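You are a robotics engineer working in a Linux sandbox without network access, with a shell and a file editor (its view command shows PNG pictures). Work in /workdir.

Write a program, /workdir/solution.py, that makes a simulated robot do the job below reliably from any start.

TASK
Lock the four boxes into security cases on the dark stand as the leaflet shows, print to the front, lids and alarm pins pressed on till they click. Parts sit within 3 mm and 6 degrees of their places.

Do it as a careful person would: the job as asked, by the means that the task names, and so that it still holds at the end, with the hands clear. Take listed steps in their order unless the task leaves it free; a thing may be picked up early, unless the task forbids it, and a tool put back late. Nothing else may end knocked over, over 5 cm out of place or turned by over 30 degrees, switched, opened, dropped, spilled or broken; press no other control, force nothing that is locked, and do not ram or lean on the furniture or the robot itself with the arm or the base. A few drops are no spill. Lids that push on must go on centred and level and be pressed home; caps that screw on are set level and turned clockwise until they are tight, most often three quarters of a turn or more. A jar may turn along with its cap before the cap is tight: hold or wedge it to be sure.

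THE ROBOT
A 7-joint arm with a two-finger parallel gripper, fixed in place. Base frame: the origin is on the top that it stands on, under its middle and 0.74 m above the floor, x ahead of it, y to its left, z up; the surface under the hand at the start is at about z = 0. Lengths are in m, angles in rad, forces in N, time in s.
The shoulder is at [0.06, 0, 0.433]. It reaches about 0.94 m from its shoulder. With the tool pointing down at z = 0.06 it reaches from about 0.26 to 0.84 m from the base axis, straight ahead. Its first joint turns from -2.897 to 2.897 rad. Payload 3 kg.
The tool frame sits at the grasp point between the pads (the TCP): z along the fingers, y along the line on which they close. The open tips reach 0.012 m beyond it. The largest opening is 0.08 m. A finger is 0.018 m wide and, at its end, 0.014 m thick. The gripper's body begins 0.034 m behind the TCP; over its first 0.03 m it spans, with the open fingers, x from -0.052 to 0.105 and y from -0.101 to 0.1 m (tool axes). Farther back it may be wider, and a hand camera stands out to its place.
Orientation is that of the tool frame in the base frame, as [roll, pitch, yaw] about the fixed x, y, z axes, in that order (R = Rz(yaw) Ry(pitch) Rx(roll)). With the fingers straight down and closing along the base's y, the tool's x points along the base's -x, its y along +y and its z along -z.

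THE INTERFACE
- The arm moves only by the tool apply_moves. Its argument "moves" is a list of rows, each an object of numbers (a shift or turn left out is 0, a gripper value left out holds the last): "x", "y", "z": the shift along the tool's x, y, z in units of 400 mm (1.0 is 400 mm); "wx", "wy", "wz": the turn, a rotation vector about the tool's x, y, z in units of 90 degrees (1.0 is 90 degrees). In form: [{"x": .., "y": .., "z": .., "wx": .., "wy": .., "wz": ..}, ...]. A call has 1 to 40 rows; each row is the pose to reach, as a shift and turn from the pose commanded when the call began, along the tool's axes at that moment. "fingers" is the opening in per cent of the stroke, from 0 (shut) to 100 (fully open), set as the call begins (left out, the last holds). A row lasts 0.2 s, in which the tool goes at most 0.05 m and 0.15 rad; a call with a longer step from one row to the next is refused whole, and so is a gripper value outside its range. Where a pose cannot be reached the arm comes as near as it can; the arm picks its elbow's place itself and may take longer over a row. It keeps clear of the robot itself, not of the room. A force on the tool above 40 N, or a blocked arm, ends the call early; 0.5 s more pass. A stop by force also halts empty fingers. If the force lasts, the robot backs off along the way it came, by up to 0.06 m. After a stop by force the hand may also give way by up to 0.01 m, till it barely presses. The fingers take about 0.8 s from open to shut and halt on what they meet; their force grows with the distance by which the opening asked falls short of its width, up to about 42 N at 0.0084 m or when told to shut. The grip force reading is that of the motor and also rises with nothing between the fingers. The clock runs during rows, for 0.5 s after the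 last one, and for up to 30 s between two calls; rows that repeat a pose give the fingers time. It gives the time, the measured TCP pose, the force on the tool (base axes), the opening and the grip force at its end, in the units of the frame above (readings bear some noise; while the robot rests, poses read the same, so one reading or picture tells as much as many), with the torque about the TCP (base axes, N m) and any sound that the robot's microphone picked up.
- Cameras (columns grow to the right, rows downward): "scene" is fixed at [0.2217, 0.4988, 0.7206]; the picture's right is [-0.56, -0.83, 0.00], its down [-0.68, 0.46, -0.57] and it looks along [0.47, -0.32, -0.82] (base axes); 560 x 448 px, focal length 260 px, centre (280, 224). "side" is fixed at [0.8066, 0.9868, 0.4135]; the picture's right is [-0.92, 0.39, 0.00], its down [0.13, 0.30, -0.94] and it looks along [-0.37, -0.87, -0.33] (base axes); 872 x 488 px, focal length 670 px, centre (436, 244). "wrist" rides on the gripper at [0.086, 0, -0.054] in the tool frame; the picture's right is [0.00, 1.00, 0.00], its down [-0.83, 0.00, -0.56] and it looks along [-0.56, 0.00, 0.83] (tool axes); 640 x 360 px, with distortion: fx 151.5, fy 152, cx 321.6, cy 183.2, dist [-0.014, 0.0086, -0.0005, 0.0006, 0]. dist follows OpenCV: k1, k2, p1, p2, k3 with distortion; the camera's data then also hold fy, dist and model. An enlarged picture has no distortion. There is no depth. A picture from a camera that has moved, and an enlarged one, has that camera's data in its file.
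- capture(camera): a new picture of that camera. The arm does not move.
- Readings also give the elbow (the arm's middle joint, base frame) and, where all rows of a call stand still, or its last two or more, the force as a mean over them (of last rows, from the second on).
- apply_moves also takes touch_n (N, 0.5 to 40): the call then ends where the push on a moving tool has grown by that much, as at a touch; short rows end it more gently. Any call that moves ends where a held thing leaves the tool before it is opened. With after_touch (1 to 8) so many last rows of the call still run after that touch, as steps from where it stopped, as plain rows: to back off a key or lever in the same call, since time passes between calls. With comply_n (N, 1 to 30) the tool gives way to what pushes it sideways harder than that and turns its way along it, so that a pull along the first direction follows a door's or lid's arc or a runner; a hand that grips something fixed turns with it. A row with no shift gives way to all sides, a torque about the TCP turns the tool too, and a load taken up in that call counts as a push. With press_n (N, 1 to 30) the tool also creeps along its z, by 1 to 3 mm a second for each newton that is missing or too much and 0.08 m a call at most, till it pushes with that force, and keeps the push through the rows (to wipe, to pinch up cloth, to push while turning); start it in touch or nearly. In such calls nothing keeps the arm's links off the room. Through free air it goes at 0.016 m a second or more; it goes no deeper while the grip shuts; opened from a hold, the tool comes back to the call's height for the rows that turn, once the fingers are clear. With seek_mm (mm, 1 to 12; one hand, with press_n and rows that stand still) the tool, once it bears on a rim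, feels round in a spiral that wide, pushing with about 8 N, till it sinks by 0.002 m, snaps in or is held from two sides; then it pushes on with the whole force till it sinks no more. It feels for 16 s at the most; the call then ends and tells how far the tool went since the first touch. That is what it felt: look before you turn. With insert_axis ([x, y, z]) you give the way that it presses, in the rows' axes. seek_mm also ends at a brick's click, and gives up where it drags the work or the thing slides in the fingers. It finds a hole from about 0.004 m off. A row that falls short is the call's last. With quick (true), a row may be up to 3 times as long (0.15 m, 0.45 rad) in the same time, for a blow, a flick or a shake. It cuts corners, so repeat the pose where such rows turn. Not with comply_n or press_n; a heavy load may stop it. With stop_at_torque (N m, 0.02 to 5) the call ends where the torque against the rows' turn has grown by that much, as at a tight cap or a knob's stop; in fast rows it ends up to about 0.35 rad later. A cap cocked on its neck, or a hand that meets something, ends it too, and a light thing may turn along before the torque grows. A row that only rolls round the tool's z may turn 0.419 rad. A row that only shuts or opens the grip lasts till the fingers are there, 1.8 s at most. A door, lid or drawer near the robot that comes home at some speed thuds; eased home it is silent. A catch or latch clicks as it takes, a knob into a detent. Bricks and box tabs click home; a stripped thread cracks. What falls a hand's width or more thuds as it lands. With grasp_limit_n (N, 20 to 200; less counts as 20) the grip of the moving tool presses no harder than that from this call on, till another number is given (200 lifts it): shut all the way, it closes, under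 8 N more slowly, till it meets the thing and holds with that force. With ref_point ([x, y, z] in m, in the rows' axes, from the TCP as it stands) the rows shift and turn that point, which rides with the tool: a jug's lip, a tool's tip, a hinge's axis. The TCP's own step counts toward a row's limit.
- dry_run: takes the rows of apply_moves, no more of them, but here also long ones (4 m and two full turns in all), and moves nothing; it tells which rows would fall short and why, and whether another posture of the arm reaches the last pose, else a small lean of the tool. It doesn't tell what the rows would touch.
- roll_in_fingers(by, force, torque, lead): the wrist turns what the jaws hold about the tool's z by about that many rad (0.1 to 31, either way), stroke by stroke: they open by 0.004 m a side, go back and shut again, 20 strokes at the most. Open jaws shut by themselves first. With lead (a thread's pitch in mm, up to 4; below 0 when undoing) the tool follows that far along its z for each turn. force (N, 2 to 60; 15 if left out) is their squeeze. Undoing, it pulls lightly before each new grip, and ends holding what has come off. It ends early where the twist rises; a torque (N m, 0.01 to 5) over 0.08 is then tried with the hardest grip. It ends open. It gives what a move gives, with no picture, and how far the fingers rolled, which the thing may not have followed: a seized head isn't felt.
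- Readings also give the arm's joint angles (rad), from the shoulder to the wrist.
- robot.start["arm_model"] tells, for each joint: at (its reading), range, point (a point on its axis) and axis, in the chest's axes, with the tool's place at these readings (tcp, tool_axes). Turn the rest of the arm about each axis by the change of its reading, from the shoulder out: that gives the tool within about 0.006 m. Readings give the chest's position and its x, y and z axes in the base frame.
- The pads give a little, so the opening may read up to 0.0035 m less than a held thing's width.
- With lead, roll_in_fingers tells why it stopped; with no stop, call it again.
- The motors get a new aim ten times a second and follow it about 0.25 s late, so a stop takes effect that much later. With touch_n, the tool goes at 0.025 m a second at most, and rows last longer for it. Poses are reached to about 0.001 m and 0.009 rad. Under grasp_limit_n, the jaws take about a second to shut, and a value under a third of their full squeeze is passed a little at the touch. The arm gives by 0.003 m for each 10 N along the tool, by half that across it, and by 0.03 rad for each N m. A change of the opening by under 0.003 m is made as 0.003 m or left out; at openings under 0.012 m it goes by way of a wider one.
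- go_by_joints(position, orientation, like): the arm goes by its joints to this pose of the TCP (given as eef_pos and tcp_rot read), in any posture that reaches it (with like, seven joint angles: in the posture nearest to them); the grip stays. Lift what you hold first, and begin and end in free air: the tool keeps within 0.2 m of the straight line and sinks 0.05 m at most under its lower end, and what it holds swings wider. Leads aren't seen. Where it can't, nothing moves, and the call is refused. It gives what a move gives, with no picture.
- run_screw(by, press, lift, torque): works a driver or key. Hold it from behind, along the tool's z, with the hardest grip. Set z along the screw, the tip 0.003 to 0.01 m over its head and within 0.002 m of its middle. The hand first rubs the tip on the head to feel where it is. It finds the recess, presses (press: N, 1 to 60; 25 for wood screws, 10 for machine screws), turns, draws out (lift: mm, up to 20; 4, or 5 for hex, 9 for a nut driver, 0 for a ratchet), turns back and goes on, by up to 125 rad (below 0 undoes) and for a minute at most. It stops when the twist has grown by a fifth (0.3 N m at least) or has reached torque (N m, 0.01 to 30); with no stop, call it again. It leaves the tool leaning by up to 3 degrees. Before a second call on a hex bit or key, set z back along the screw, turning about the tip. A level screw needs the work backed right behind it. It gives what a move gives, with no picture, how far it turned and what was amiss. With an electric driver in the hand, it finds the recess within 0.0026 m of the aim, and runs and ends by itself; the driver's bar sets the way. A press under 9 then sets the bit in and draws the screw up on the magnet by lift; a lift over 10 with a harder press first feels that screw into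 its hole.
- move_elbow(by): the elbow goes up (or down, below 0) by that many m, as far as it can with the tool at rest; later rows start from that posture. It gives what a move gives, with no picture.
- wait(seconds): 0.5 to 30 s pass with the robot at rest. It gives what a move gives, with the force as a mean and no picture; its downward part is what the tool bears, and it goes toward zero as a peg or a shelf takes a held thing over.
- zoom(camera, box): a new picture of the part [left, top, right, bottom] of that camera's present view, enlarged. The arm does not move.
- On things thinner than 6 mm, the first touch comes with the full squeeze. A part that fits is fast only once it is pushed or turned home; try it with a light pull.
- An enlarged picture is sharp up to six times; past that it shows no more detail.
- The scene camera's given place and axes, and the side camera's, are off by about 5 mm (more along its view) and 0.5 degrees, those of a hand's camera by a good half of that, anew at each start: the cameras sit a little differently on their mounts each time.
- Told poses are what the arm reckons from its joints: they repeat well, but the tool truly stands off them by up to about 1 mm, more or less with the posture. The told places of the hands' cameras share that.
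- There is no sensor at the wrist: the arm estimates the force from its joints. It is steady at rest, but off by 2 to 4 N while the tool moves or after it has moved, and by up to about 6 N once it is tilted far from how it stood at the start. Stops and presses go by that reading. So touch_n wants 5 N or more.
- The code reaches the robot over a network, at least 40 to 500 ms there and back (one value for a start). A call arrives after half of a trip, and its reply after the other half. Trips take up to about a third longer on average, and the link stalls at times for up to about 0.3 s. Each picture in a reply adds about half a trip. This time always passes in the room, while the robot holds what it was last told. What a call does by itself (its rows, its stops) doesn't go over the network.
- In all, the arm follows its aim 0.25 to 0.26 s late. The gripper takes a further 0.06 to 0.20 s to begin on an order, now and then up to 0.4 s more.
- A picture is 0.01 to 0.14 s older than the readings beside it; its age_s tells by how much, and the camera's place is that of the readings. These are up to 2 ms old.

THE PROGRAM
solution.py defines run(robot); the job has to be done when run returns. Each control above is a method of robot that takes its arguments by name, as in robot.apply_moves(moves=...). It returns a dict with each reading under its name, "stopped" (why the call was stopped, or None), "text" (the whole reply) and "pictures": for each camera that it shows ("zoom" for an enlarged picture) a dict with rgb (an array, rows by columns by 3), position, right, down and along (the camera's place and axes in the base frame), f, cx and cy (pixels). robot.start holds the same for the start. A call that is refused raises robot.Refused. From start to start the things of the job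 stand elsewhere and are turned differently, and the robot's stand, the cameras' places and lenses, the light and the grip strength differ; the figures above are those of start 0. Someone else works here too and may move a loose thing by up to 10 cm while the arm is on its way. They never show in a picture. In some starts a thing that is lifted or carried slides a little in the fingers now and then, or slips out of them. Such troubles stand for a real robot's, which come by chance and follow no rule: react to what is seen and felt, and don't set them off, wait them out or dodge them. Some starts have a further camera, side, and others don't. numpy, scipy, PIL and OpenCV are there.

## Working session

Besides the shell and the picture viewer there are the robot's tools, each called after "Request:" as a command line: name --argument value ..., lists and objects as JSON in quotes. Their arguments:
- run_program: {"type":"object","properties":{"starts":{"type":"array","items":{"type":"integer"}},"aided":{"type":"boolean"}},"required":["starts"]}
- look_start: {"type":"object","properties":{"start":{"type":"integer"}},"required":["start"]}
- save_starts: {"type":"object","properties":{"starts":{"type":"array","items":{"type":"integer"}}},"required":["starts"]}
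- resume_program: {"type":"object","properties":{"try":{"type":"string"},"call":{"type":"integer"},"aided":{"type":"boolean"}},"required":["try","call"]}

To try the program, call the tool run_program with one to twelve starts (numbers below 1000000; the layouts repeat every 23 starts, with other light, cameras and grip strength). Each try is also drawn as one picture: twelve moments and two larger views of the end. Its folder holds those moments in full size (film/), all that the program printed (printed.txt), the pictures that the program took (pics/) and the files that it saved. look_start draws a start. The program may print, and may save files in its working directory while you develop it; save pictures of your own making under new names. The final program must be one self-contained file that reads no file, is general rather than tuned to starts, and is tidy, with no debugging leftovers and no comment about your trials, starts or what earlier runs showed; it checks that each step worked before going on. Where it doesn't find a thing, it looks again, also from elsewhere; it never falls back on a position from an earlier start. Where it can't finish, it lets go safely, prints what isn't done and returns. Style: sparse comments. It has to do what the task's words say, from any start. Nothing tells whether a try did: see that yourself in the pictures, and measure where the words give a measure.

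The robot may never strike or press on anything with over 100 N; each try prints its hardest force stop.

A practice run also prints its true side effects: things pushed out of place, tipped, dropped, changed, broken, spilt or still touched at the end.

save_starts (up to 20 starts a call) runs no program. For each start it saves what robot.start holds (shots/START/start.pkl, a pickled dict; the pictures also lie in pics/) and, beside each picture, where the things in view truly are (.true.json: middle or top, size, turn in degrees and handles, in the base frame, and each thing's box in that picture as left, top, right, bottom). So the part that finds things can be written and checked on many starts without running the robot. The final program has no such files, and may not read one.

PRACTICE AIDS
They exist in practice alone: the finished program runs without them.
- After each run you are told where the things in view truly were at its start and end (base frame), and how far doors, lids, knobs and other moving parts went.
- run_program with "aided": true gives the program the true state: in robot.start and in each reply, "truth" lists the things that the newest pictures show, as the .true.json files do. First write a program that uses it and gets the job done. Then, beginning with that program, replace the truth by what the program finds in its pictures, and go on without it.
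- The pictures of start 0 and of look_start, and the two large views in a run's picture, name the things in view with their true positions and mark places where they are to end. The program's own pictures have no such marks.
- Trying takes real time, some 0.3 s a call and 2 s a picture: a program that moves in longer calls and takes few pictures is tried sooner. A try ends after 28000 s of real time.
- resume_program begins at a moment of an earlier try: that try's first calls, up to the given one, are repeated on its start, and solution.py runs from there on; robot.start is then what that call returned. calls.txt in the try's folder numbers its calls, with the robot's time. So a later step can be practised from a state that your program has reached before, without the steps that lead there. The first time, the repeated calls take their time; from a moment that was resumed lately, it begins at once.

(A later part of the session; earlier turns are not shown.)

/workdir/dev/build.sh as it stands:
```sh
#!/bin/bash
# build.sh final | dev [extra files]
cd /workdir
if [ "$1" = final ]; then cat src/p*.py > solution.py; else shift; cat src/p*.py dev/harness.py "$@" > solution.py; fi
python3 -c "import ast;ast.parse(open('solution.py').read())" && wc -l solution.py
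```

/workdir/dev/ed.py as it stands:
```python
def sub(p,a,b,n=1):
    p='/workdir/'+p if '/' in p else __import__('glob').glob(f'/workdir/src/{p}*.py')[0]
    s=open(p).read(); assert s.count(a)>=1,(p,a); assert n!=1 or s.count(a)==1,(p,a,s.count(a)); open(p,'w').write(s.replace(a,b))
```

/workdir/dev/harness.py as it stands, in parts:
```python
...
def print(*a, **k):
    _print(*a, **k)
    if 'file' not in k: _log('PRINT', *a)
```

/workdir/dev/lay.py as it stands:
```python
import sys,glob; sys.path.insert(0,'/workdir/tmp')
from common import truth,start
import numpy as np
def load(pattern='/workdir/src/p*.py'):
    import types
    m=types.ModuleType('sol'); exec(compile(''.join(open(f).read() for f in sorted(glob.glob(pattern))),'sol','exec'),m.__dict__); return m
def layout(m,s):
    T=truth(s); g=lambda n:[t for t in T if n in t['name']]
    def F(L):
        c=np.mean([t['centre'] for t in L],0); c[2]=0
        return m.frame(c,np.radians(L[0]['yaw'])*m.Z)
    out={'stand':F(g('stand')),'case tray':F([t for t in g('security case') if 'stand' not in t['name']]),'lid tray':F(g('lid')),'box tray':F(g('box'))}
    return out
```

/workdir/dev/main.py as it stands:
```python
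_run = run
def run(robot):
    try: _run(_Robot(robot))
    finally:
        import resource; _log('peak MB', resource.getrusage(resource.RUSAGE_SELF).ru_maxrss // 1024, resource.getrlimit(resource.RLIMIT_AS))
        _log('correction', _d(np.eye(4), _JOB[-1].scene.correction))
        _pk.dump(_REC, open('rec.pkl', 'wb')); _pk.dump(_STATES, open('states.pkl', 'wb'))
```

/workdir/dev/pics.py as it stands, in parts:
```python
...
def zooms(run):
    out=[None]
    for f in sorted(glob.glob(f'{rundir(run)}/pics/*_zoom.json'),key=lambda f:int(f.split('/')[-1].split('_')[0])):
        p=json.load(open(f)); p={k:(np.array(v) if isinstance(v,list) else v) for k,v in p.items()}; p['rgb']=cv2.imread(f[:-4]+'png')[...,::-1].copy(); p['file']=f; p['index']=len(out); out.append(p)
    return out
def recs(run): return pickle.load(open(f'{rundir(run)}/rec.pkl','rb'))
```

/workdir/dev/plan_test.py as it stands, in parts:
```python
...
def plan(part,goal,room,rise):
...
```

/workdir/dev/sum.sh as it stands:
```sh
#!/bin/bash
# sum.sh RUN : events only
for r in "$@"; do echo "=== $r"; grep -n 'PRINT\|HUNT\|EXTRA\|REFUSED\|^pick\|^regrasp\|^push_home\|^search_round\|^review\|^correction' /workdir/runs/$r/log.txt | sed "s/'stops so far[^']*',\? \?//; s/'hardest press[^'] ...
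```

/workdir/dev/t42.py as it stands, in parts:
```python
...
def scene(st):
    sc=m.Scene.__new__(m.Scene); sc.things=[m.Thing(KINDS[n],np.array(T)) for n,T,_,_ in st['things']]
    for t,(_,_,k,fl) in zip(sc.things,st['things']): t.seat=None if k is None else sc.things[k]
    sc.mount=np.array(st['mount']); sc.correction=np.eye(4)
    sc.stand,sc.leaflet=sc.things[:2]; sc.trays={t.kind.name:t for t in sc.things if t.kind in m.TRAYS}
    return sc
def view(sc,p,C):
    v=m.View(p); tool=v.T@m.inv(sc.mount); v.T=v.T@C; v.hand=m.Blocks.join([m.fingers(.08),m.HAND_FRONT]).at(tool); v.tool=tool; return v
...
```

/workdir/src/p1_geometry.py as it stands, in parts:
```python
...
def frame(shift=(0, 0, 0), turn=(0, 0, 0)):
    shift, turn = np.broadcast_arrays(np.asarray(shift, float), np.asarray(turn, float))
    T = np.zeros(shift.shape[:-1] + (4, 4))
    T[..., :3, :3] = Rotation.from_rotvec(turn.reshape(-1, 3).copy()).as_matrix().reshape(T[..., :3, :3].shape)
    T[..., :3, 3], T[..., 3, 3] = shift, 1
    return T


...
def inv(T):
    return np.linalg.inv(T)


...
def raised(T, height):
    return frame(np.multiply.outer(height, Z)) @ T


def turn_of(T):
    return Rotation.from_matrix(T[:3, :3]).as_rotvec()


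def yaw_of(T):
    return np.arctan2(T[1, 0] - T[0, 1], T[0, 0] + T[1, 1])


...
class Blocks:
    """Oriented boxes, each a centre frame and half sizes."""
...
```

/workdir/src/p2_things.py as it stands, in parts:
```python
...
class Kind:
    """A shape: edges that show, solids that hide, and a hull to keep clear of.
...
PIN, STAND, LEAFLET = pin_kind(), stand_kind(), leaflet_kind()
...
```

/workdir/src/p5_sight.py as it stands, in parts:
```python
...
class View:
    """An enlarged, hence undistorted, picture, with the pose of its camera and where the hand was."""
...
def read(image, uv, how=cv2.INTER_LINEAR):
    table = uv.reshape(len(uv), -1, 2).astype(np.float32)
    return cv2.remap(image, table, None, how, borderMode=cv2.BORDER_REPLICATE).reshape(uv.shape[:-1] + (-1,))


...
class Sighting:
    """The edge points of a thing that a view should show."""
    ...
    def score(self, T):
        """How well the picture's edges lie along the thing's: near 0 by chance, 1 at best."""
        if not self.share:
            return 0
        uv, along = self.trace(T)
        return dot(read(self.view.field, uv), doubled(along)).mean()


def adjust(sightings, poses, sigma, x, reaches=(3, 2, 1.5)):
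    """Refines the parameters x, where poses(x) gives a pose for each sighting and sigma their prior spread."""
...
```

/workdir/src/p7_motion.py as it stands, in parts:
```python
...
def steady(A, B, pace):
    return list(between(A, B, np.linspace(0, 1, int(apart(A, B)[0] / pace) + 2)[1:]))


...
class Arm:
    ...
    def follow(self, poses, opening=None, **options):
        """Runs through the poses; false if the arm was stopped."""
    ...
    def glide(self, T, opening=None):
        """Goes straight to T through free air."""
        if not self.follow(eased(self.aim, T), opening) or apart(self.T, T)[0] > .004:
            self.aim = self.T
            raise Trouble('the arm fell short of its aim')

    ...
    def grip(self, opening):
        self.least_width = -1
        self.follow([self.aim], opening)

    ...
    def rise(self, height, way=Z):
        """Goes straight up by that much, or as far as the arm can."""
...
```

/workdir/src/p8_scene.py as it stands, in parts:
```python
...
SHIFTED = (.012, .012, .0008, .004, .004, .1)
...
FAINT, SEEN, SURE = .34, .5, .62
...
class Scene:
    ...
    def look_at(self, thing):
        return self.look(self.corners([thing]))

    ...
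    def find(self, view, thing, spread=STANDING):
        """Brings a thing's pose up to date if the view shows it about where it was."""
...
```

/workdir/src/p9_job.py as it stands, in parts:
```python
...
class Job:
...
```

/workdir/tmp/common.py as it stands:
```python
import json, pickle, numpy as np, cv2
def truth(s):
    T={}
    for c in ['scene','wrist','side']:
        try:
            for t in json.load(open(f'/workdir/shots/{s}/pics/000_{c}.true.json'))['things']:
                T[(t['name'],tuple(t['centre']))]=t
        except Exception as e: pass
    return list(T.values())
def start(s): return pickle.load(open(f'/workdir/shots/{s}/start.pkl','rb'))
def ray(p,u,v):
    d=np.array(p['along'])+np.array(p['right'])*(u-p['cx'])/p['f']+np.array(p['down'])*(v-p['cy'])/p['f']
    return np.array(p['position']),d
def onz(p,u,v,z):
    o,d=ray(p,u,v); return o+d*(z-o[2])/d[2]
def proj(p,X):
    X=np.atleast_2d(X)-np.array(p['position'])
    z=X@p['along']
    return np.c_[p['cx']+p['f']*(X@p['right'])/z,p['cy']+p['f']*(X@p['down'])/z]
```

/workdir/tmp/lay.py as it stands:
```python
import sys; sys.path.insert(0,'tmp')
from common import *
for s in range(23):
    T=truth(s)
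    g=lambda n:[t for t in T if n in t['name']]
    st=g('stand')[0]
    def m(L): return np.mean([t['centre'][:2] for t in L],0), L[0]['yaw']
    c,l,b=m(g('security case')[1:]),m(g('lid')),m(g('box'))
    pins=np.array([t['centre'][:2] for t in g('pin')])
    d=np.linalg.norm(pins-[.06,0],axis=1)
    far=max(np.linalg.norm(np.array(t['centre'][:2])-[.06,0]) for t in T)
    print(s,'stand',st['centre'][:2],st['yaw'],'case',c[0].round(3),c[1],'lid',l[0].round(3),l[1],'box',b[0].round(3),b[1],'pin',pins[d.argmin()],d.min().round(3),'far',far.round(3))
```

```bash
cd /workdir/dev && cat > t50.py <<'E'
from lay import *; from pics import *
m=load(); np.set_printoptions(suppress=True,linewidth=200,precision=1)
for run in sys.argv[1:]:
    Zs=zooms(run); R=recs(run); corr=R[-1]['correction']
    L=layout(m,int(run.split('start')[1])%23)
    best={}
    for r in R:
        if r['kind'] in L and r['score']>.6 and r['index'] and 'hunt' not in r and np.allclose(r['correction'],corr):
            k=(r['index'],r['kind'])
            if k not in best or best[k]['score']<r['score']: best[k]=r
    rs=list(best.values())[:40]; names=sorted({r['kind'] for r in rs})
    S=[]
    for r in rs:
        v=m.View(Zs[r['index']],corr); K=m.Kind('',r['edges'],m.Blocks(*r['solids']))
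        S.append(m.Sighting(v,K,r['R'],m.Blocks(*r['hiders'])))
    base={n:(lambda T:m.frame(T[:3,3]*(1,1,0),m.yaw_of(T)*m.Z))([r['R'] for r in rs if r['kind']==n][-1]) for n in names}
    print(run,len(S),'corr',corr[:3,3]*1e3,m.turn_of(corr)*1e3)
    for fs in (1e-6,.02):
        def poses(x):
            undo=np.diag([1+x[6]+x[7],1+x[6]-x[7],1,1])@m.inv(m.frame(x[:3],x[3:6]))
            own={n:base[n]@m.frame(x[8+4*i:11+4*i],x[11+4*i]*m.Z) for i,n in enumerate(names)}
            return [s.view.T@undo@m.inv(s.view.T)@own[r['kind']] for s,r in zip(S,rs)]
        sigma=np.array([.004]*3+[.01]*3+[fs,fs/4]+[.005,.005,.0005,.02]*len(names))
        x=m.adjust(S,poses,sigma,0*sigma,(9,7,5,4,3,2,1.5,1.5))
        print('  extra',x[:8]*1e3,'score',np.mean([s.score(T) for s,T in zip(S,poses(x))]).round(3),'own fits',np.mean([r['score'] for r in rs]).round(3))
        print('    vs truth',{n:((base[n]@m.frame(x[8+4*i:11+4*i]))[:3,3]-L[n][:3,3])*1e3 for i,n in enumerate(names) if n=='stand'})
E
timeout 550 python3 t50.py 032_start71 032_start96 032_start113 032_start69; grep -n "see\[[0-9]\]" ../runs/032_start71/log.txt | cut -c1-150 | head -50
```

```text
032_start71 38 corr [ 1.4 -2.4  2.4] [-2.3 -5.2  2.6]
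  extra [ 0.5  0.7  0.   6.3  2.1 -9.1 -0.  -0. ] score 0.634 own fits 0.76
    vs truth {'stand': array([ 1.4, -0.3, -0.5])}
  extra [ 0.5  0.9  0.4  5.8  2.  -7.6 -5.5  2.2] score 0.638 own fits 0.76
    vs truth {'stand': array([ 1.4, -0.3, -0.1])}
032_start96 7 corr [ 3.   1.1 -0.5] [ 1.1 -5.   5.9]
  extra [-1.6  1.2 -0.9  4.9  8.1 -0.7 -0.  -0. ] score 0.658 own fits 0.673
    vs truth {'stand': array([ 1.7,  1.6, -0.2])}
  extra [-1.5  1.1 -0.4  4.8  7.9 -0.  -1.9 -0.2] score 0.657 own fits 0.673
    vs truth {'stand': array([ 1.7,  1.6, -0.2])}
032_start113 21 corr [ 2.2 -0.5 -0.1] [-4.2  4.2 -6.7]
  extra [ 0.   1.  -0.4  2.8 -0.5 -0.1  0.  -0. ] score 0.72 own fits 0.734
    vs truth {'stand': array([-0.5,  0.7, -0.7])}
  extra [-0.   1.1 -0.5  2.7 -0.4  0.1  0.2 -0.9] score 0.72 own fits 0.734
    vs truth {'stand': array([-0.5,  0.7, -0.5])}
032_start69 21 corr [-0.5 -1.  -1.3] [1.7 4.7 2. ]
  extra [-0.2  1.3 -0.5  2.8  0.2 -1.6 -0.   0. ] score 0.7 own fits 0.72
    vs truth {'stand': array([ 0.3,  0.3, -0.8])}
  extra [-0.2  1.3 -0.4  2.9  0.2 -1.6 -0.4  0.2] score 0.7 own fits 0.72
    vs truth {'stand': array([ 0.3,  0.3, -0.9])}
29:  see[1] case tray 0.76 [-0.1 -4.6  2.7 -5.5  9.6 19. ] f513 [ 709.  -243.1    2.7] -174.4
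30:  see[1] case tray 0.08 [-0.8 11.4  1.8  2.2  1.7 -0.2] f513 [ 679.1 -270.8    1.8] 164.6
31:  see[1] case tray 0.12 [-0.2 -4.7 -0.4 -2.5 -0.5 31.8] f513 [ 716.9 -244.5   -0.4] 136.5
42:  see[2] stand 0.93 [ 0.8 -2.3  2.3  0.7  2.  11.2] f436 [ 412.2 -208.2    2.3] -169.7
43:  see[2] stand 0.57 [ 2.5  1.9  3.1 -1.2 -2.8  3. ] f436 [ 411.5 -207.9    3.1] 10.4
44:  see[2] stand 0.29 [ 4.9 -2.1 -0.5  0.9 -0.5 29.4] f436 [ 418.3 -256.4   -0.5] 0.8
45:  see[3] fingers 0.92 [-0.8 -0.8 -3.  -0.  -0.   0. ] f405 [ 337.8 -170.4  428.9] -29.1
46:  see[2] stand 0.93 [ 0.1 -0.1  2.6  1.1  2.4  0.4] f436 [ 412.  -208.1    2.6] -169.7
48:  see[4] stand 0.92 [ 1.4  0.7 -1.1  2.   6.  11. ] f587 [ 409.6 -211.4   -1.1] -169.5
49:  see[4] stand 0.52 [-1.1  3.5 -1.5  0.9 -8.8 -0.1] f587 [ 409.  -211.2   -1.5] 10.4
50:  see[4] stand 0.19 [ 5.6 -5.3 -0.1  0.1 -0.4  1.9] f587 [ 427.8 -268.3   -0.1] -5.6
51:  see[5] fingers 0.94 [ 0.3  0.1 -0.2  0.  -0.  -0. ] f405 [ 439.  -341.2  372.3] 83.3
52:  see[4] stand 0.92 [-0.  -0.  -1.1  2.3  7.3 -0.5] f587 [ 409.6 -211.4   -1.1] -169.6
54:  see[6] stand 0.92 [ 0.1  0.1 -0.7 -0.6  9.  23.3] f603 [ 411.5 -209.6   -0.7] -169.9
55:  see[7] leaflet 0.97 [  4.4  -7.4  -0.9  -1.3   0.3 -35.9] f165 [ 347.7 -480.6   -0.9] 177.9
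56:  see[7] leaflet 0.66 [ -8.3   9.1  -0.4  -0.4   0.5 -38. ] f165 [ 324.9 -488.6   -0.4] -178.8
57:  see[7] leaflet 0.65 [-5.4  4.3  0.1 -0.3 -0.2 27.6] f165 [ 336.9 -504.9    0.1] 174.6
58:  see[8] box tray 0.76 [ 0.1 -2.8 -4.  -7.8  9.3 30. ] f596 [ 149.4 -280.4   -4. ] 179.8
59:  see[8] box tray 0.34 [  4.3  -2.6   2.8  -4.   -4.2 -74.7] f596 [ 160.8 -285.3    2.8] -176.2
60:  see[8] wide box 0.87 [-1.8  2.1 -0.  -0.3  0.3 -4.6] f596 [ 201.3 -242.7    4. ] 179.5
61:  see[8] wide box 0.84 [-3.4  2.3 -0.1 -0.3  0.3 -1.1] f596 [ 102.9 -242.6    3.9] 179.7
62:  see[8] tall box 0.79 [ -1.8   1.6  -0.1  -0.6   0.3 -16.5] f596 [ 201.  -322.3    3.9] 178.8
63:  see[8] tall box 0.86 [ -3.9   1.7  -0.1  -0.4   0.1 -16.9] f596 [ 103.1 -322.     3.9] 178.8
64:  see[8] pin 0.87 [-0.8  1.7 -0.  -0.  -0.  -0. ] f596 [ 225.6 -177.4   37. ] 179.8
65:  see[8] pin 0.88 [-1.4  2.  -0.1 -0.   0.  -0. ] f596 [ 176.2 -177.5   36.9] 179.8
66:  see[8] pin 0.88 [-2.1  2.3 -0.1 -0.   0.  -0. ] f596 [ 126.9 -177.6   36.9] 179.8
67:  see[8] pin 0.88 [-2.9  2.6 -0.1  0.   0.  -0. ] f596 [  77.7 -177.8   36.9] 179.8
68:  see[9] case tray 0.81 [ 2.1  3.6  2.8 -3.8 10.7 23.8] f602 [ 711.2 -242.9    2.8] -174.5
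69:  see[9] case tray 0.23 [10.2 -4.   1.4  1.7  2.7 68.2] f602 [ 715.3 -246.1    1.4] 178.1
70:  see[9] wide case 0.80 [-2.7 -1.5  0.2  0.5  1.2 -0.8] f602 [ 783.1 -194.2    4.2] -174.5
71:  see[9] wide case 0.82 [-0.7 -0.8  0.3  0.3  1.4 -1.3] f602 [ 656.8 -207.2    4.3] -174.6
72:  see[9] tall case 0.83 [-2.2 -0.7  0.3  0.   0.3  0.7] f602 [ 790.4 -274.7    4.3] -174.5
73:  see[9] tall case 0.82 [-0.3 -0.3  0.1  0.   0.9  0.7] f602 [ 664.1 -287.3    4.1] -174.4
```

```bash
cd /workdir && for r in runs/018* runs/027* runs/029* runs/030* runs/032*; do grep -q HUNT $r/log.txt && { echo == $r; grep "HUNT\|PRINT" $r/log.txt | cut -c1-130 | head -14; }; done
```

```text
== runs/018_start47
PRINT the part slipped out of the fingers
  HUNT [28, 29, 30] tall case 0.65 at [ 780. -289.   54.] up [ 0. -0.  1.] ceil 0.045 cpu 40
  HUNT [31, 32] tall case 0.79 at [ 781. -289.   54.] up [0.   0.01 1.  ] ceil 0.018 cpu 20
PRINT All four boxes are locked in their cases.
== runs/018_start57
PRINT the part slipped out of the fingers
  HUNT [31, 32, 33] tall box 0.86 at [  96. -297.   44.] up [ 0.01  0.74 -0.67] ceil 0.045 cpu 12
  HUNT [34, 35] tall box 0.81 at [  94. -298.   44.] up [-0.09  0.75 -0.65] ceil 0.018 cpu 6
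PRINT All four boxes are locked in their cases.
== runs/018_start64
PRINT the wide box did not end in its place
  HUNT [42, 43, 44] wide box 0.86 at [477. 218.  83.] up [0.66 0.   0.75] ceil 0.045 cpu 11
  HUNT [45, 46] wide box 0.87 at [478. 219.  84.] up [ 0.66 -0.05 -0.75] ceil 0.053 cpu 8
  HUNT [45, 46, 47] wide box 0.88 at [477. 219.  83.] up [ 0.65 -0.   -0.76] ceil 0.053 cpu 10
PRINT All four boxes are locked in their cases.
== runs/018_start68
PRINT the part slipped out of the fingers
  HUNT [29, 30, 31] tall case 0.74 at [ 731. -289.   54.] up [ 0. -0.  1.] ceil 0.045 cpu 40
  HUNT [32, 33] tall case 0.80 at [ 731. -289.   54.] up [-0.   -0.01  1.  ] ceil 0.018 cpu 22
PRINT the part slipped out of the fingers
  HUNT [50, 51, 52] wide box 0.88 at [ 119. -288.   28.] up [ 0.   -1.    0.01] ceil 0.045 cpu 13
  HUNT [53, 54] wide box 0.91 at [ 119. -288.   28.] up [0.01 1.   0.  ] ceil 0.030 cpu 6
PRINT the part slipped out of the fingers
  HUNT [68, 69, 70] wide box 0.84 at [  58. -250.   39.] up [-0.2  -0.02  0.98] ceil 0.045 cpu 11
  HUNT [71, 72] wide box 0.90 at [  58. -249.   39.] up [0.21 0.03 0.98] ceil 0.019 cpu 6
PRINT All four boxes are locked in their cases.
== runs/027_start32
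PRINT the part slipped out of the fingers
  HUNT [43, 44, 45] tall box 0.86 at [ -65. -349.   14.] up [ 0.  1. -0.] ceil 0.045 cpu 12
  HUNT [46, 47] tall box 0.89 at [ -65. -348.   15.] up [ 0.  1. -0.] ceil 0.015 cpu 7
PRINT no grip on the pin
PRINT no grip on the pin
PRINT no grip on the pin
PRINT no grip on the pin
PRINT Not in place: 1 x pin.
== runs/029_start73
PRINT the part slipped out of the fingers
  HUNT [36, 37, 38] wide box 0.80 at [246. 267.  41.] up [ 0.24 -0.01 -0.97] ceil 0.045 cpu 13
  HUNT [39, 40] wide box 0.79 at [246. 267.  40.] up [-0.25 -0.01  0.97] ceil 0.019 cpu 7
PRINT the part slipped out of the fingers
  HUNT [58, 59, 60] wide lid 0.70 at [214. 773.  23.] up [-0.01 -0.01 -1.  ] ceil 0.045 cpu 28
  HUNT [61, 62] wide lid 0.70 at [214. 773.  20.] up [-0.   -0.14 -0.99] ceil 0.030 cpu 13
PRINT no grip on the wide lid
PRINT no grip on the wide lid
PRINT no grip on the wide lid
PRINT Not in place: 1 x wide lid, 1 x pin.
== runs/029_start82
PRINT the part slipped out of the fingers
  HUNT [12, 13, 14] wide case 0.74 at [612. 314.  38.] up [ 0.01 -0.    1.  ] ceil 0.045 cpu 34
  HUNT [15, 16] wide case 0.81 at [612. 315.  38.] up [ 0. -0.  1.] ceil 0.018 cpu 21
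PRINT the part slipped out of the fingers
  HUNT [63, 64, 65] tall lid 0.74 at [552. -61.  18.] up [-0.   -0.01  1.  ] ceil 0.045 cpu 23
  HUNT [66, 67] tall lid 0.81 at [552. -61.  18.] up [-0.    0.01  1.  ] ceil 0.019 cpu 12
PRINT All four boxes are locked in their cases.
== runs/029_start86
  HUNT [15, 16, 17] wide box 0.76 at [244. 144.  33.] up [ 0.01 -0.01  1.  ] ceil 0.045 cpu 8
  HUNT [18, 19] wide box 0.76 at [248. 144.  33.] up [ 0.   -0.06  1.  ] ceil 0.019 cpu 5
  HUNT [18, 19, 20] wide box 0.73 at [245. 143.  33.] up [ 0.02  0.03 -1.  ] ceil 0.019 cpu 7
  HUNT [18, 19, 20, 21] wide box 0.68 at [245. 144.  33.] up [ 0.   -0.03  1.  ] ceil 0.019 cpu 8
  HUNT [22, 23, 24] wide box 0.75 at [247. 245.  34.] up [-0.01  0.05 -1.  ] ceil 0.045 cpu 10
  HUNT [25, 26] wide box 0.73 at [243. 243.  33.] up [-0.04  0.1   0.99] ceil 0.020 cpu 5
  HUNT [25, 26, 27] wide box 0.71 at [247. 243.  32.] up [-0.03  0.06 -1.  ] ceil 0.017 cpu 6
  HUNT [25, 26, 27, 28] wide box 0.70 at [247. 243.  33.] up [0.03 0.06 1.  ] ceil 0.017 cpu 8
  HUNT [25, 26, 27, 28, 29] wide box 0.67 at [246. 244.  32.] up [-0.01 -0.01 -1.  ] ceil 0.017 cpu 9
  HUNT [30, 31, 32] tall box -0.06 at [181. 156.  29.] up [ 0.28  0.96 -0.01] ceil 0.045 cpu 10
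  HUNT [33, 34, 35] tall box 0.68 at [326. 143.  48.] up [-0.02  0.    1.  ] ceil 0.045 cpu 11
  HUNT [36, 37] tall box 0.83 at [326. 144.  48.] up [ 0.    0.02 -1.  ] ceil 0.018 cpu 6
  HUNT [38, 39, 40] tall box 0.21 at [187. 254.  22.] up [0.13 0.99 0.  ] ceil 0.045 cpu 10
  HUNT [41, 42, 43] tall box -0.09 at [190. 274.  38.] up [ 0.14  0.97 -0.22] ceil 0.045 cpu 9
== runs/030_start73
  HUNT [1, 2, 3] wide lid 0.71 at [214. 773.  22.] up [-0.01 -0.01 -1.  ] ceil 0.045 cpu 23
  HUNT [1, 2, 3, 4, 5] wide lid 0.69 at [214. 773.  22.] up [-0.   -0.04 -1.  ] ceil 0.030 cpu 20
PRINT All four boxes are locked in their cases.
== runs/032_start70
PRINT the part slipped out of the fingers
  HUNT [16, 17, 18] wide case 0.78 at [ 780. -210.   38.] up [-0.03 -0.02  1.  ] ceil 0.045 cpu 35
  HUNT [16, 17, 18, 19, 20] wide case 0.78 at [ 779. -211.   37.] up [ 0. -0.  1.] ceil 0.017 cpu 30
PRINT the part slipped out of the fingers
  HUNT [39, 40, 41] tall case 0.71 at [ 655. -290.   53.] up [0. 0. 1.] ceil 0.045 cpu 38
  HUNT [39, 40, 41, 42, 43] tall case 0.76 at [ 655. -290.   53.] up [ 0. -0.  1.] ceil 0.017 cpu 25
PRINT All four boxes are locked in their cases.
== runs/032_start86
PRINT the part slipped out of the fingers
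  HUNT [17, 18, 19] wide case 0.69 at [243. 625.  39.] up [ 0.17 -0.98 -0.01] ceil 0.045 cpu 32
  HUNT [17, 18, 19, 20, 21] wide case 0.69 at [244. 625.  39.] up [ 0.17 -0.98 -0.02] ceil 0.030 cpu 28
PRINT the part slipped out of the fingers
  HUNT [62, 63, 64] wide lid 0.79 at [121. 660.   5.] up [ 0.04  0.02 -1.  ] ceil 0.045 cpu 28
  HUNT [62, 63, 64, 65, 66] wide lid 0.80 at [120. 660.   7.] up [ 0.02 -0.08 -1.  ] ceil 0.015 cpu 20
PRINT All four boxes are locked in their cases.
```

```bash
cd /workdir/dev && python3 - <<'E'
from ed import sub
sub('p8','''        if score < .4:
            return False
        part.T, part.lost''','''        if score < .45:
            return False
        part.T, part.lost''')
sub('p8','''            if score > .4:
                found.append(''','''            if score > FAINT:
                found.append(''')
sub('p8','''SHIFTED = (.012, .012, .0008, .004, .004, .1)
''','''SHIFTED = (.012, .012, .0008, .004, .004, .1)
FAR_OFF = (.02, .02, .0008, .004, .004, .1)
''')
sub('p9','''        if not scene.find(scene.look_at(part), part, SHIFTED):
''','''        view = scene.look_at(part)
        if not any(scene.find(view, part, spread) for spread in (SHIFTED, FAR_OFF)):
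''')
E
cat drops.py | head -40; cat mkresume.py resume.py | cut -c1-300; grep -n "^pick\|== advance" ../runs/032_start71/log.txt | tail -22 | cut -c1-120
```

```text
def run(robot):
    robot = _Robot(robot); job = Job(robot); sc, arm = job.scene, job.arm
    rng = np.random.default_rng(int(abs(robot.start['eef_pos'][0]) * 1e5)); DROPS = []
    sc.survey()
    st = sc.stand.T
    areas = [(-.07, 0), (.06, 0), (.22, .15), (-.22, .14), (0, -.11), (.3, .15), (-.32, .14), (-.28, 0), (.25, -.02), (0, .15), (-.13, -.11), (.13, -.11)]
    kinds = [CASES['tall'], CASES['wide'], BOXES['tall'], BOXES['wide'], LIDS['wide'], LIDS['tall'], PIN]
    order = [kinds[i] for i in rng.permutation(7)] + [kinds[i] for i in rng.permutation(7)][:4]
    for kind, ai in zip(order, rng.permutation(len(areas))):
        try:
            G = job.grips[kind]; best = None
            for p in job.loose(kind):
                take = G.rate(p.T, LIFT, sc.room(p), 1.)
                pl = Plan(p, Step(kind, p.seat, inv(p.seat.T) @ p.T), G, take, take)
                if best is None or pl.cost < best.cost: best = pl
            if not np.isfinite(best.cost): continue
            job.pick(best); part = best.part
            c = place(st, np.array([*areas[ai], 0.]))
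            try:
                opts = []
                for _ in range(60):
                    Tp = frame(turn=rng.uniform(0, 6.3) * Z) @ frame(turn=rng.choice([.2, .5, .8, 1.1]) * unit(np.r_[rng.normal(size=2), 0])) @ frame(turn=yaw_of(part.T) * Z)
                    Tp[:3, 3] = c + rng.uniform(.07, .14) * Z - Tp[:3, :3] @ kind.hull.T[0, :3, 3]
                    opts.append(Tp @ best.grip)
                opts = np.array(opts); room = sc.room(part)
                cost, q = best_posture(opts[:, None], room)
                ok = np.where((cost < .5) & (Blocks.join([HAND, fingers(.08), kind.hull.at(job.held)]).at(opts).gap(room) > .02) & (opts[:, 2, 2] < -.45))[0]
                k = ok[0] if len(ok) else cost.argmin()
                arm.travel(opts[k], q[k, 0], 0, room, kind.hull.at(job.held))
            except Trouble as e: print('carry', e)
            T = arm.T @ job.held; part.lost, part.seat = True, None
            arm.grip(STROKE); arm.rise(.08)
            c = T[:3, 3] * (1, 1, 0); zone = Blocks.of((-.12, .12, -.12, .12, 0, .13)).at(frame(c))
            eyes, idx, hid = [], [], []
            pts = c + np.array([(x, y, .02) for x in (-.1, 0, .1) for y in (-.1, 0, .1)])
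            for _ in range(3):
                eyes.append(sc.go_and_see(pts, Blocks.join([sc.room(), zone]), eyes)); v = sc.look(pts, .04); idx.append(v.index); hid.append((arm.T, arm.width))
            DROPS.append(dict(kind=kind.name, T=T, idx=idx, hands=hid, state=_state(job), truth=robot.truth))
            sc.add(Kind('junk', [], [(-.06, .06, -.06, .06, 0, .09)]), frame(c)).junk = True
        except Trouble as e:
"""mkresume.py RUN call -> dev/resume.py : goes on from the state saved at that call"""
import pickle,sys,json,glob,numpy as np
st=pickle.load(open(f'/workdir/runs/{sys.argv[1]}/states.pkl','rb'))[int(sys.argv[2])]
p=json.load(open(sorted(glob.glob(f'/workdir/runs/{sys.argv[1]}/pics/*wrist.json'))[0]))
lens={k:p[k] for k in ('position','right','down','along','f','cx','cy')}
open('/workdir/dev/resume.py','w').write(f'''
def _survey(self):
    _restore(_JOB[-1], {st!r}); self.fence([self.stand, *self.trays.values()]); _JOB[-1].doubt = True
Scene.survey = _survey
_rinit = _Robot.__init__
def _ri(s, r):
    _rinit(s, r); s.start = dict(r.start, pictures=dict(wrist=dict({lens!r}, rgb=np.zeros((360, 640, 3), np.uint8))))
_Robot.__init__ = _ri
''')

def _survey(self):
    _restore(_JOB[-1], {'things': [('stand', [[-0.07220022979298828, 0.9973900639162894, 0.00043268799296421797, 0.18502312988410555], [-0.9973900636075691, -0.07220002767332405, -0.0004658549774787321, 0.4586406906111382], [-0.00043339904069730273, -0.0004651935412489846, 0.9999997978800998, -0.001
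Scene.survey = _survey
_rinit = _Robot.__init__
def _ri(s, r):
    _rinit(s, r); s.start = dict(r.start, pictures=dict(wrist=dict({'position': [0.0328, 0.4533, 0.3879], 'right': [-0.0001, 1.0, -0.0003], 'down': [0.8273, 0.0003, 0.5618], 'along': [0.5618, -0.0001, -0.8273], 'f': 151.5, 'cx': 321.6, 'cy': 183.2}, rgb=np.zeros((360, 640, 3), np.uint8))))
_Robot.__init__ = _ri
346:pick tall lid cost 0.66 tcp [11.  0. 14.] x [ 0. -1.  0.]
365:== advance after call 227
366:pick pin cost 0.60 tcp [ 0. -0. 17.] x [ 0.63 -0.53  0.57]
388:== advance after call 243
389:pick pin cost 0.77 tcp [ 0.  0. 17.] x [ 0.41 -0.71  0.57]
396:== advance after call 249
421:== advance after call 262
422:pick pin cost 0.78 tcp [ 0. -0. 17.] x [ 0.41 -0.71  0.57]
428:== advance after call 267
460:== advance after call 282
461:pick pin cost 1.49 tcp [-0.  0. 17.] x [-0.14  0.81 -0.57]
482:== advance after call 297
483:pick pin cost 0.81 tcp [ 0.  0. 17.] x [ 0.14 -0.81  0.57]
508:== advance after call 315
509:pick pin cost 0.90 tcp [-0.  0. 16.] x [-0.97  0.    0.24]
515:== advance after call 319
541:== advance after call 332
542:pick pin cost 0.91 tcp [ 0.  0. 16.] x [-0.97  0.    0.24]
547:== advance after call 336
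569:== advance after call 346
570:pick pin cost 1.09 tcp [ 0.  0. 16.] x [ 0.97 -0.   -0.24]
592:== advance after call 362
```

```bash
cd /workdir && sed -n '388,428p;508,515p' runs/032_start71/log.txt | grep -v "leaflet\|tray " | cut -c1-170; cat runs/032_start71/printed.txt
```

```text
== advance after call 243
pick pin cost 0.77 tcp [ 0.  0. 17.] x [ 0.41 -0.71  0.57]
  #244 t464 n4 z213.4   [ 0.   0.4 -0.1  0.6  0.2  2.9] F [-2.  1. -0.] w30.6
  #246 t468 swing [ 128. -178.  199.] [ 0.7  1.2 -1.5  2.9  1.   1.5 -0.9] dq 0.05 w30.6
  #247 t470 n5 z113.9 o31  [-0.1  0.6 -0.3 -1.3  2.6  0.5] F [-1. -1. -1.] w30.6
  see[51] pin 0.47 [ 7.3  4.3 -0.   0.   0.1 -0. ] f602 [ 119.7 -181.9   36.9] 179.8
PRINT the pin is not where it was
  #249 t470 n1 z113.9   [-0.1  0.7 -0.2 -1.3  2.6  0.5] F [-1. -1. -0.] w30.6
== advance after call 249
  #250 t472 n5 z193.9   [-0.1  0.1  0.4 -1.4 -1.3  0.1] F [-1. -1. -1.] w30.6
review 
  #251 t484 n11 z421.9   [-0.2  0.2 -0.2 -3.1 -0.3 -2.6] F [-1.  1. -1.] w30.6
  #253 t489 swing [ 437. -249.  464.] [-0.3 -0.4 -0.2  2.4 -0.4  1.  -1.8] dq 0.02 w30.6
  see[52] stand 0.77 [ -0.6   5.1  -0.4  -3.8   6.8 -47.5] f603 [ 412.9 -206.    -0.4] -169.5
  see[52] stand 0.28 [-1.8 -2.  -0.3  0.7  2.6 72.5] f603 [ 409.  -215.3   -0.3] -177.5
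  see[56] pin 0.91 [ 0.3 -0.2 -0.  -0.  -0.  -0. ] f603 [ 228.5 -174.5   36.9] -179.7
  see[56] pin 0.90 [ 0.3 -0.9 -0.  -0.  -0.  -0. ] f603 [ 129.8 -174.9   36.9] -179.7
  see[56] pin 0.89 [ 0.4 -1.2 -0.  -0.  -0.  -0. ] f603 [  80.5 -175.2   36.9] -179.7
  (review cpu 11.1)
== advance after call 262
pick pin cost 0.78 tcp [ 0. -0. 17.] x [ 0.41 -0.71  0.57]
  #264 t513 swing [ 130. -174.  199.] [ 0.8  1.2 -1.5  2.9  1.   1.6 -0.9] dq 0.05 w30.6
  #265 t515 n5 z113.9 o31  [-0.4  0.3 -0.2 -0.5  1.2 -3.1] F [-1.  1. -0.] w30.6
  see[61] pin 0.17 [-4.  -5.6 -0.   0.  -0.   0. ] f601 [ 133.7 -169.3   36.9] -179.7
PRINT the pin is not where it was
  #267 t516 n1 z113.9   [-0.3  0.4 -0.  -2.3  0.2 -3.1] F [-1.  1. -1.] w30.6
== advance after call 267
== advance after call 315
pick pin cost 0.90 tcp [-0.  0. 16.] x [-0.97  0.    0.24]
  #316 t637 swing [ 225. -181.  168.] [-0.1 -0.  -0.5  3.   1.9  0.1  0.7] dq 0.15 w30.6
  #317 t638 n4 z112.7 o31  [-0.3 -0.8  0.2  3.5 -1.7  2.9] F [-0.  0.  1.] w30.6
  see[75] pin 0.35 [ 4.1 -3.2  0.   0.  -0.  -0. ] f603 [ 221.5 -177.7   36.9] 179.5
PRINT the pin is not where it was
  #319 t639 n1 z112.7   [-0.5 -0.7  0.3  3.5 -1.7  0.9] F [0. 0. 1.] w30.6
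== advance after call 319
the pin is not where it was
the pin is not where it was
the pin is not where it was
the pin is not where it was
All four boxes are locked in their cases.
```

```bash
cd /workdir && cat > dev/pindrop.py <<'E'

_DROPS = [0]
_put, _lower = Job.put, Job.lower
def _drop(self):
    arm = self.arm; least = arm.least_width
    arm.grip(.035); arm.rise(.03); arm.least_width = least; arm.follow([arm.aim], 0)
def _p(self, plan):
    if plan.part.kind is PIN and _DROPS[0] == 0:
        _DROPS[0] += 1; self.arm.rise(.024); _drop(self)
    return _put(self, plan)
def _l(self, tool, step):
    if step.kind is PIN and step.final:
        _DROPS[0] += 1
        if _DROPS[0] == 3:
            self.arm.glide(raised(tool, step.entry + .016)); self.arm.follow(steady(self.arm.aim, raised(tool, step.entry - .003), .003)); _drop(self)
        if _DROPS[0] == 4:
            self.arm.glide(raised(tool, step.entry + .016)); self.arm.follow(steady(self.arm.aim, raised(tool, step.entry - .015), .003))
            least = self.arm.least_width; self.arm.least_width = 1; self.arm.follow([self.arm.aim], .035)
    return _lower(self, tool, step)
Job.put, Job.lower = _p, _l
E
python3 - <<'E'
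import re
s=open('/workdir/dev/pindrop.py').read()
s=s.replace('''            least = self.arm.least_width; self.arm.least_width = 1; self.arm.follow([self.arm.aim], .035)
''','''            part = self.plan.part; T = self.arm.T @ self.held; least = self.arm.least_width
            self.arm.grip(.035); self.arm.rise(.04); self.held = inv(self.arm.T) @ T; self.arm.least_width = least; self.arm.follow([self.arm.aim], 0)
''')
open('/workdir/dev/pindrop.py','w').write(s)
E
python3 dev/mkresume.py 032_start71 227 && dev/build.sh dev dev/resume.py dev/pindrop.py dev/main.py
```

```text
2031 solution.py
```

Request:
resume_program --try "032_start71" --call 227

```text
start 71: the program ran to its end; ended at 817 s after 165 calls; force stops 0; side effects: none; picture: runs/036_start71/film.png
truly, at the start (base frame, m): security case stand middle [0.406, -0.212, 0.013], turned -170.0 degrees; tall security case middle [0.773, -0.277, 0.055], turned -174.0 degrees; face serum box middle [0.195, -0.325, 0.049], turned -180.0 degrees; tall security case middle [0.648, -0.29, 0.055], turned -174.0 degrees; face serum box middle [0.095, -0.325, 0.049], turned -180.0 degrees; wide security case middle [0.764, -0.198, 0.039], turned -174.0 degrees; whitening strips box middle [0.195, -0.245, 0.033], turned -180.0 degrees; wide security case middle [0.64, -0.21, 0.039], turned -174.0 degrees; whitening strips box middle [0.095, -0.245, 0.033], turned -180.0 degrees; short case lid middle [0.472, -0.435, 0.016], turned -180.0 degrees; alarm pin middle [0.07, -0.18, 0.03], turned 180.0 degrees; short case lid middle [0.347, -0.436, 0.016], turned -180.0 degrees; alarm pin middle [0.12, -0.18, 0.03], turned -180.0 degrees; long case lid middle [0.472, -0.355, 0.016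], turned -180.0 degrees; alarm pin middle [0.17, -0.18, 0.03], turned -180.0 degrees; long case lid middle [0.347, -0.356, 0.016], turned -180.0 degrees
truly, at the end (base frame, m): security case stand middle [0.406, -0.212, 0.013], turned -170.0 degrees; tall security case middle [0.473, -0.242, 0.059], turned -170.0 degrees; face serum box middle [0.484, -0.238, 0.057], turned -170.0 degrees; tall security case middle [0.35, -0.264, 0.059], turned -169.0 degrees; face serum box middle [0.36, -0.263, 0.057], turned -170.0 degrees; wide security case middle [0.458, -0.162, 0.043], turned -170.0 degrees; whitening strips box middle [0.344, -0.183, 0.041], turned -170.0 degrees; wide security case middle [0.334, -0.185, 0.043], turned -170.0 degrees; whitening strips box middle [0.468, -0.161, 0.041], turned -170.0 degrees; short case lid middle [0.35, -0.264, 0.114], turned -169.0 degrees; alarm pin middle [0.448, -0.246, 0.117], turned -125.0 degrees; short case lid middle [0.473, -0.242, 0.114], turned -169.0 degrees; alarm pin middle [0.325, -0.268, 0.117], turned -170.0 degrees; long case lid middle [0.334, -0.185, 0.082], turned -170.0 degrees; alarm pin middle [0.417, -0.169, 0.084], turned -177.0 degrees; long case lid middle [0.458, -0.162, 0.082], turned -171.0 degrees
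the part slipped out of the fingers
the part slipped out of the fingers
the part slipped out of the fingers
All four boxes are locked in their cases.
```

```bash
cd /workdir && dev/sum.sh 036_start71; grep -n "see\[.*pin" runs/036_start71/log.txt | cut -c1-130 | head -40
```

```text
=== 036_start71
3:review 
36:pick pin cost 0.58
46:PRINT the part slipped out of the fingers
50:search_round pin [ 172. -179.    0.]
60:  HUNT [9, 10, 11] pin 0.53 at [ 174. -180.   44.] up [0.11 0.06 0.99] ceil 0.045 cpu 5
63:  HUNT [9, 10, 11, 12, 13] pin 0.60 at [ 175. -180.   44.] up [ 0.14 -0.12  0.98] ceil 0.019 cpu 4
67:review 
91:pick pin cost 0.97
96:  #47 EXTRA stopped in row 6: the force on the tool changed by as much as was asked; the commanded pose now lies on the row's line, as far along as
101:  #50 go_by_joints REFUSED it found no way there; nothing moved
102:  #51 go_by_joints REFUSED it found no way there; nothing moved
103:  #53 go_by_joints REFUSED it found no way there; nothing moved
119:pick pin cost 0.77
140:PRINT the part slipped out of the fingers
144:search_round pin [ 326. -267.    0.]
157:  HUNT [26, 27, 28] pin 0.00 at [ 226. -183.   49.] up [-0.04 -0.06  1.  ] ceil 0.045 cpu 6
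158:  HUNT [26, 27, 28] pin 0.81 at [ 325. -267.  133.] up [-0.01  0.01  1.  ] ceil 0.132 cpu 8
161:  HUNT [26, 27, 28, 29, 30] pin 0.76 at [ 324. -268.  132.] up [-0.01  0.01  1.  ] ceil 0.108 cpu 5
165:review 
192:push_home pin
203:pick pin cost 0.81
222:PRINT the part slipped out of the fingers
226:review 
252:push_home pin
263:pick pin cost 0.92
268:  #153 EXTRA stopped in row 4: the force on the tool changed by as much as was asked; the commanded pose now lies on the row's line, as far along 
288:PRINT All four boxes are locked in their cases.
290:correction [ 1.4 -2.4  2.4 -2.3 -5.2  2.6]
21:  see[4] pin 0.92 [ 1.1 -0.7 -0.   0.  -0.   0. ] f441 [ 225.1 -180.6   36.9] 179.9
22:  see[4] pin 0.92 [ 1.2 -1.2 -0.   0.   0.   0. ] f441 [ 175.6 -180.3   36.9] 179.9
23:  see[4] pin 0.91 [ 1.4 -1.7 -0.   0.   0.   0. ] f441 [ 126.2 -180.1   36.9] 179.9
24:  see[4] pin 0.88 [ 1.8 -2.1 -0.   0.   0.  -0. ] f441 [  76.5 -179.9   36.9] 179.9
38:  see[8] pin 0.87 [ 4.3 -1.1 -0.1  0.1  0.  -0. ] f601 [ 171.4 -179.2   36.8] 179.9
82:  see[18] pin 0.89 [-1.5  1.1 -0.1 -0.  -0.   0. ] f461 [ 226.1 -175.5   36.9] -179.3
83:  see[18] pin 0.88 [-2.3  0.7 -0.1  0.   0.  -0. ] f461 [ 128.1 -175.9   36.8] -179.3
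84:  see[18] pin 0.84 [-3.   0.4 -0.1 -0.  -0.  -0. ] f461 [  79.1 -176.1   36.8] -179.3
85:  see[19] pin 0.76 [ 1.9  3.6 -0.2 -0.1  0.4 -0.2] f603 [ 177.9 -175.9   36.5] 49.5
94:  see[22] pin 0.68 [-4.2  3.   0.3  0.3  0.5 -1.1] f603 [ 173.7 -173.    36.8] 49.4
123:  see[24] pin 0.93 [ 9.4  1.7 -0.2  0.   0.   0. ] f602 [ 118.7 -177.7   36.6] -179.3
180:  see[34] pin 0.92 [-0.3 -1.  -0.   0.  -0.  -0. ] f457 [ 225.2 -178.8   36.9] 179.8
181:  see[34] pin 0.88 [ 1.   0.4 -0.   0.   0.  -0. ] f457 [  76.9 -178.7   36.8] 179.8
182:  see[35] pin 0.91 [-1.9 -0.3 -0.1  0.1  0.   0. ] f602 [ 326.1 -268.1  124.6] 170.0
206:  see[39] pin 0.92 [ 7.3 -1.8 -0.2  0.   0.   0. ] f601 [  69.6 -176.8   36.6] 179.8
230:  see[41] pin 0.91 [-0.2 -1.5 -0.   0.1  0.   0. ] f409 [ 449.  -246.3  123.8] -169.3
242:  see[44] pin 0.92 [ 0.7 -0.1 -0.   0.  -0.   0. ] f449 [ 224.5 -179.    36.8] 180.0
266:  see[48] pin 0.91 [ 9.1 -4.  -0.1  0.  -0.   0. ] f603 [ 215.4 -175.    36.7] 180.0
```

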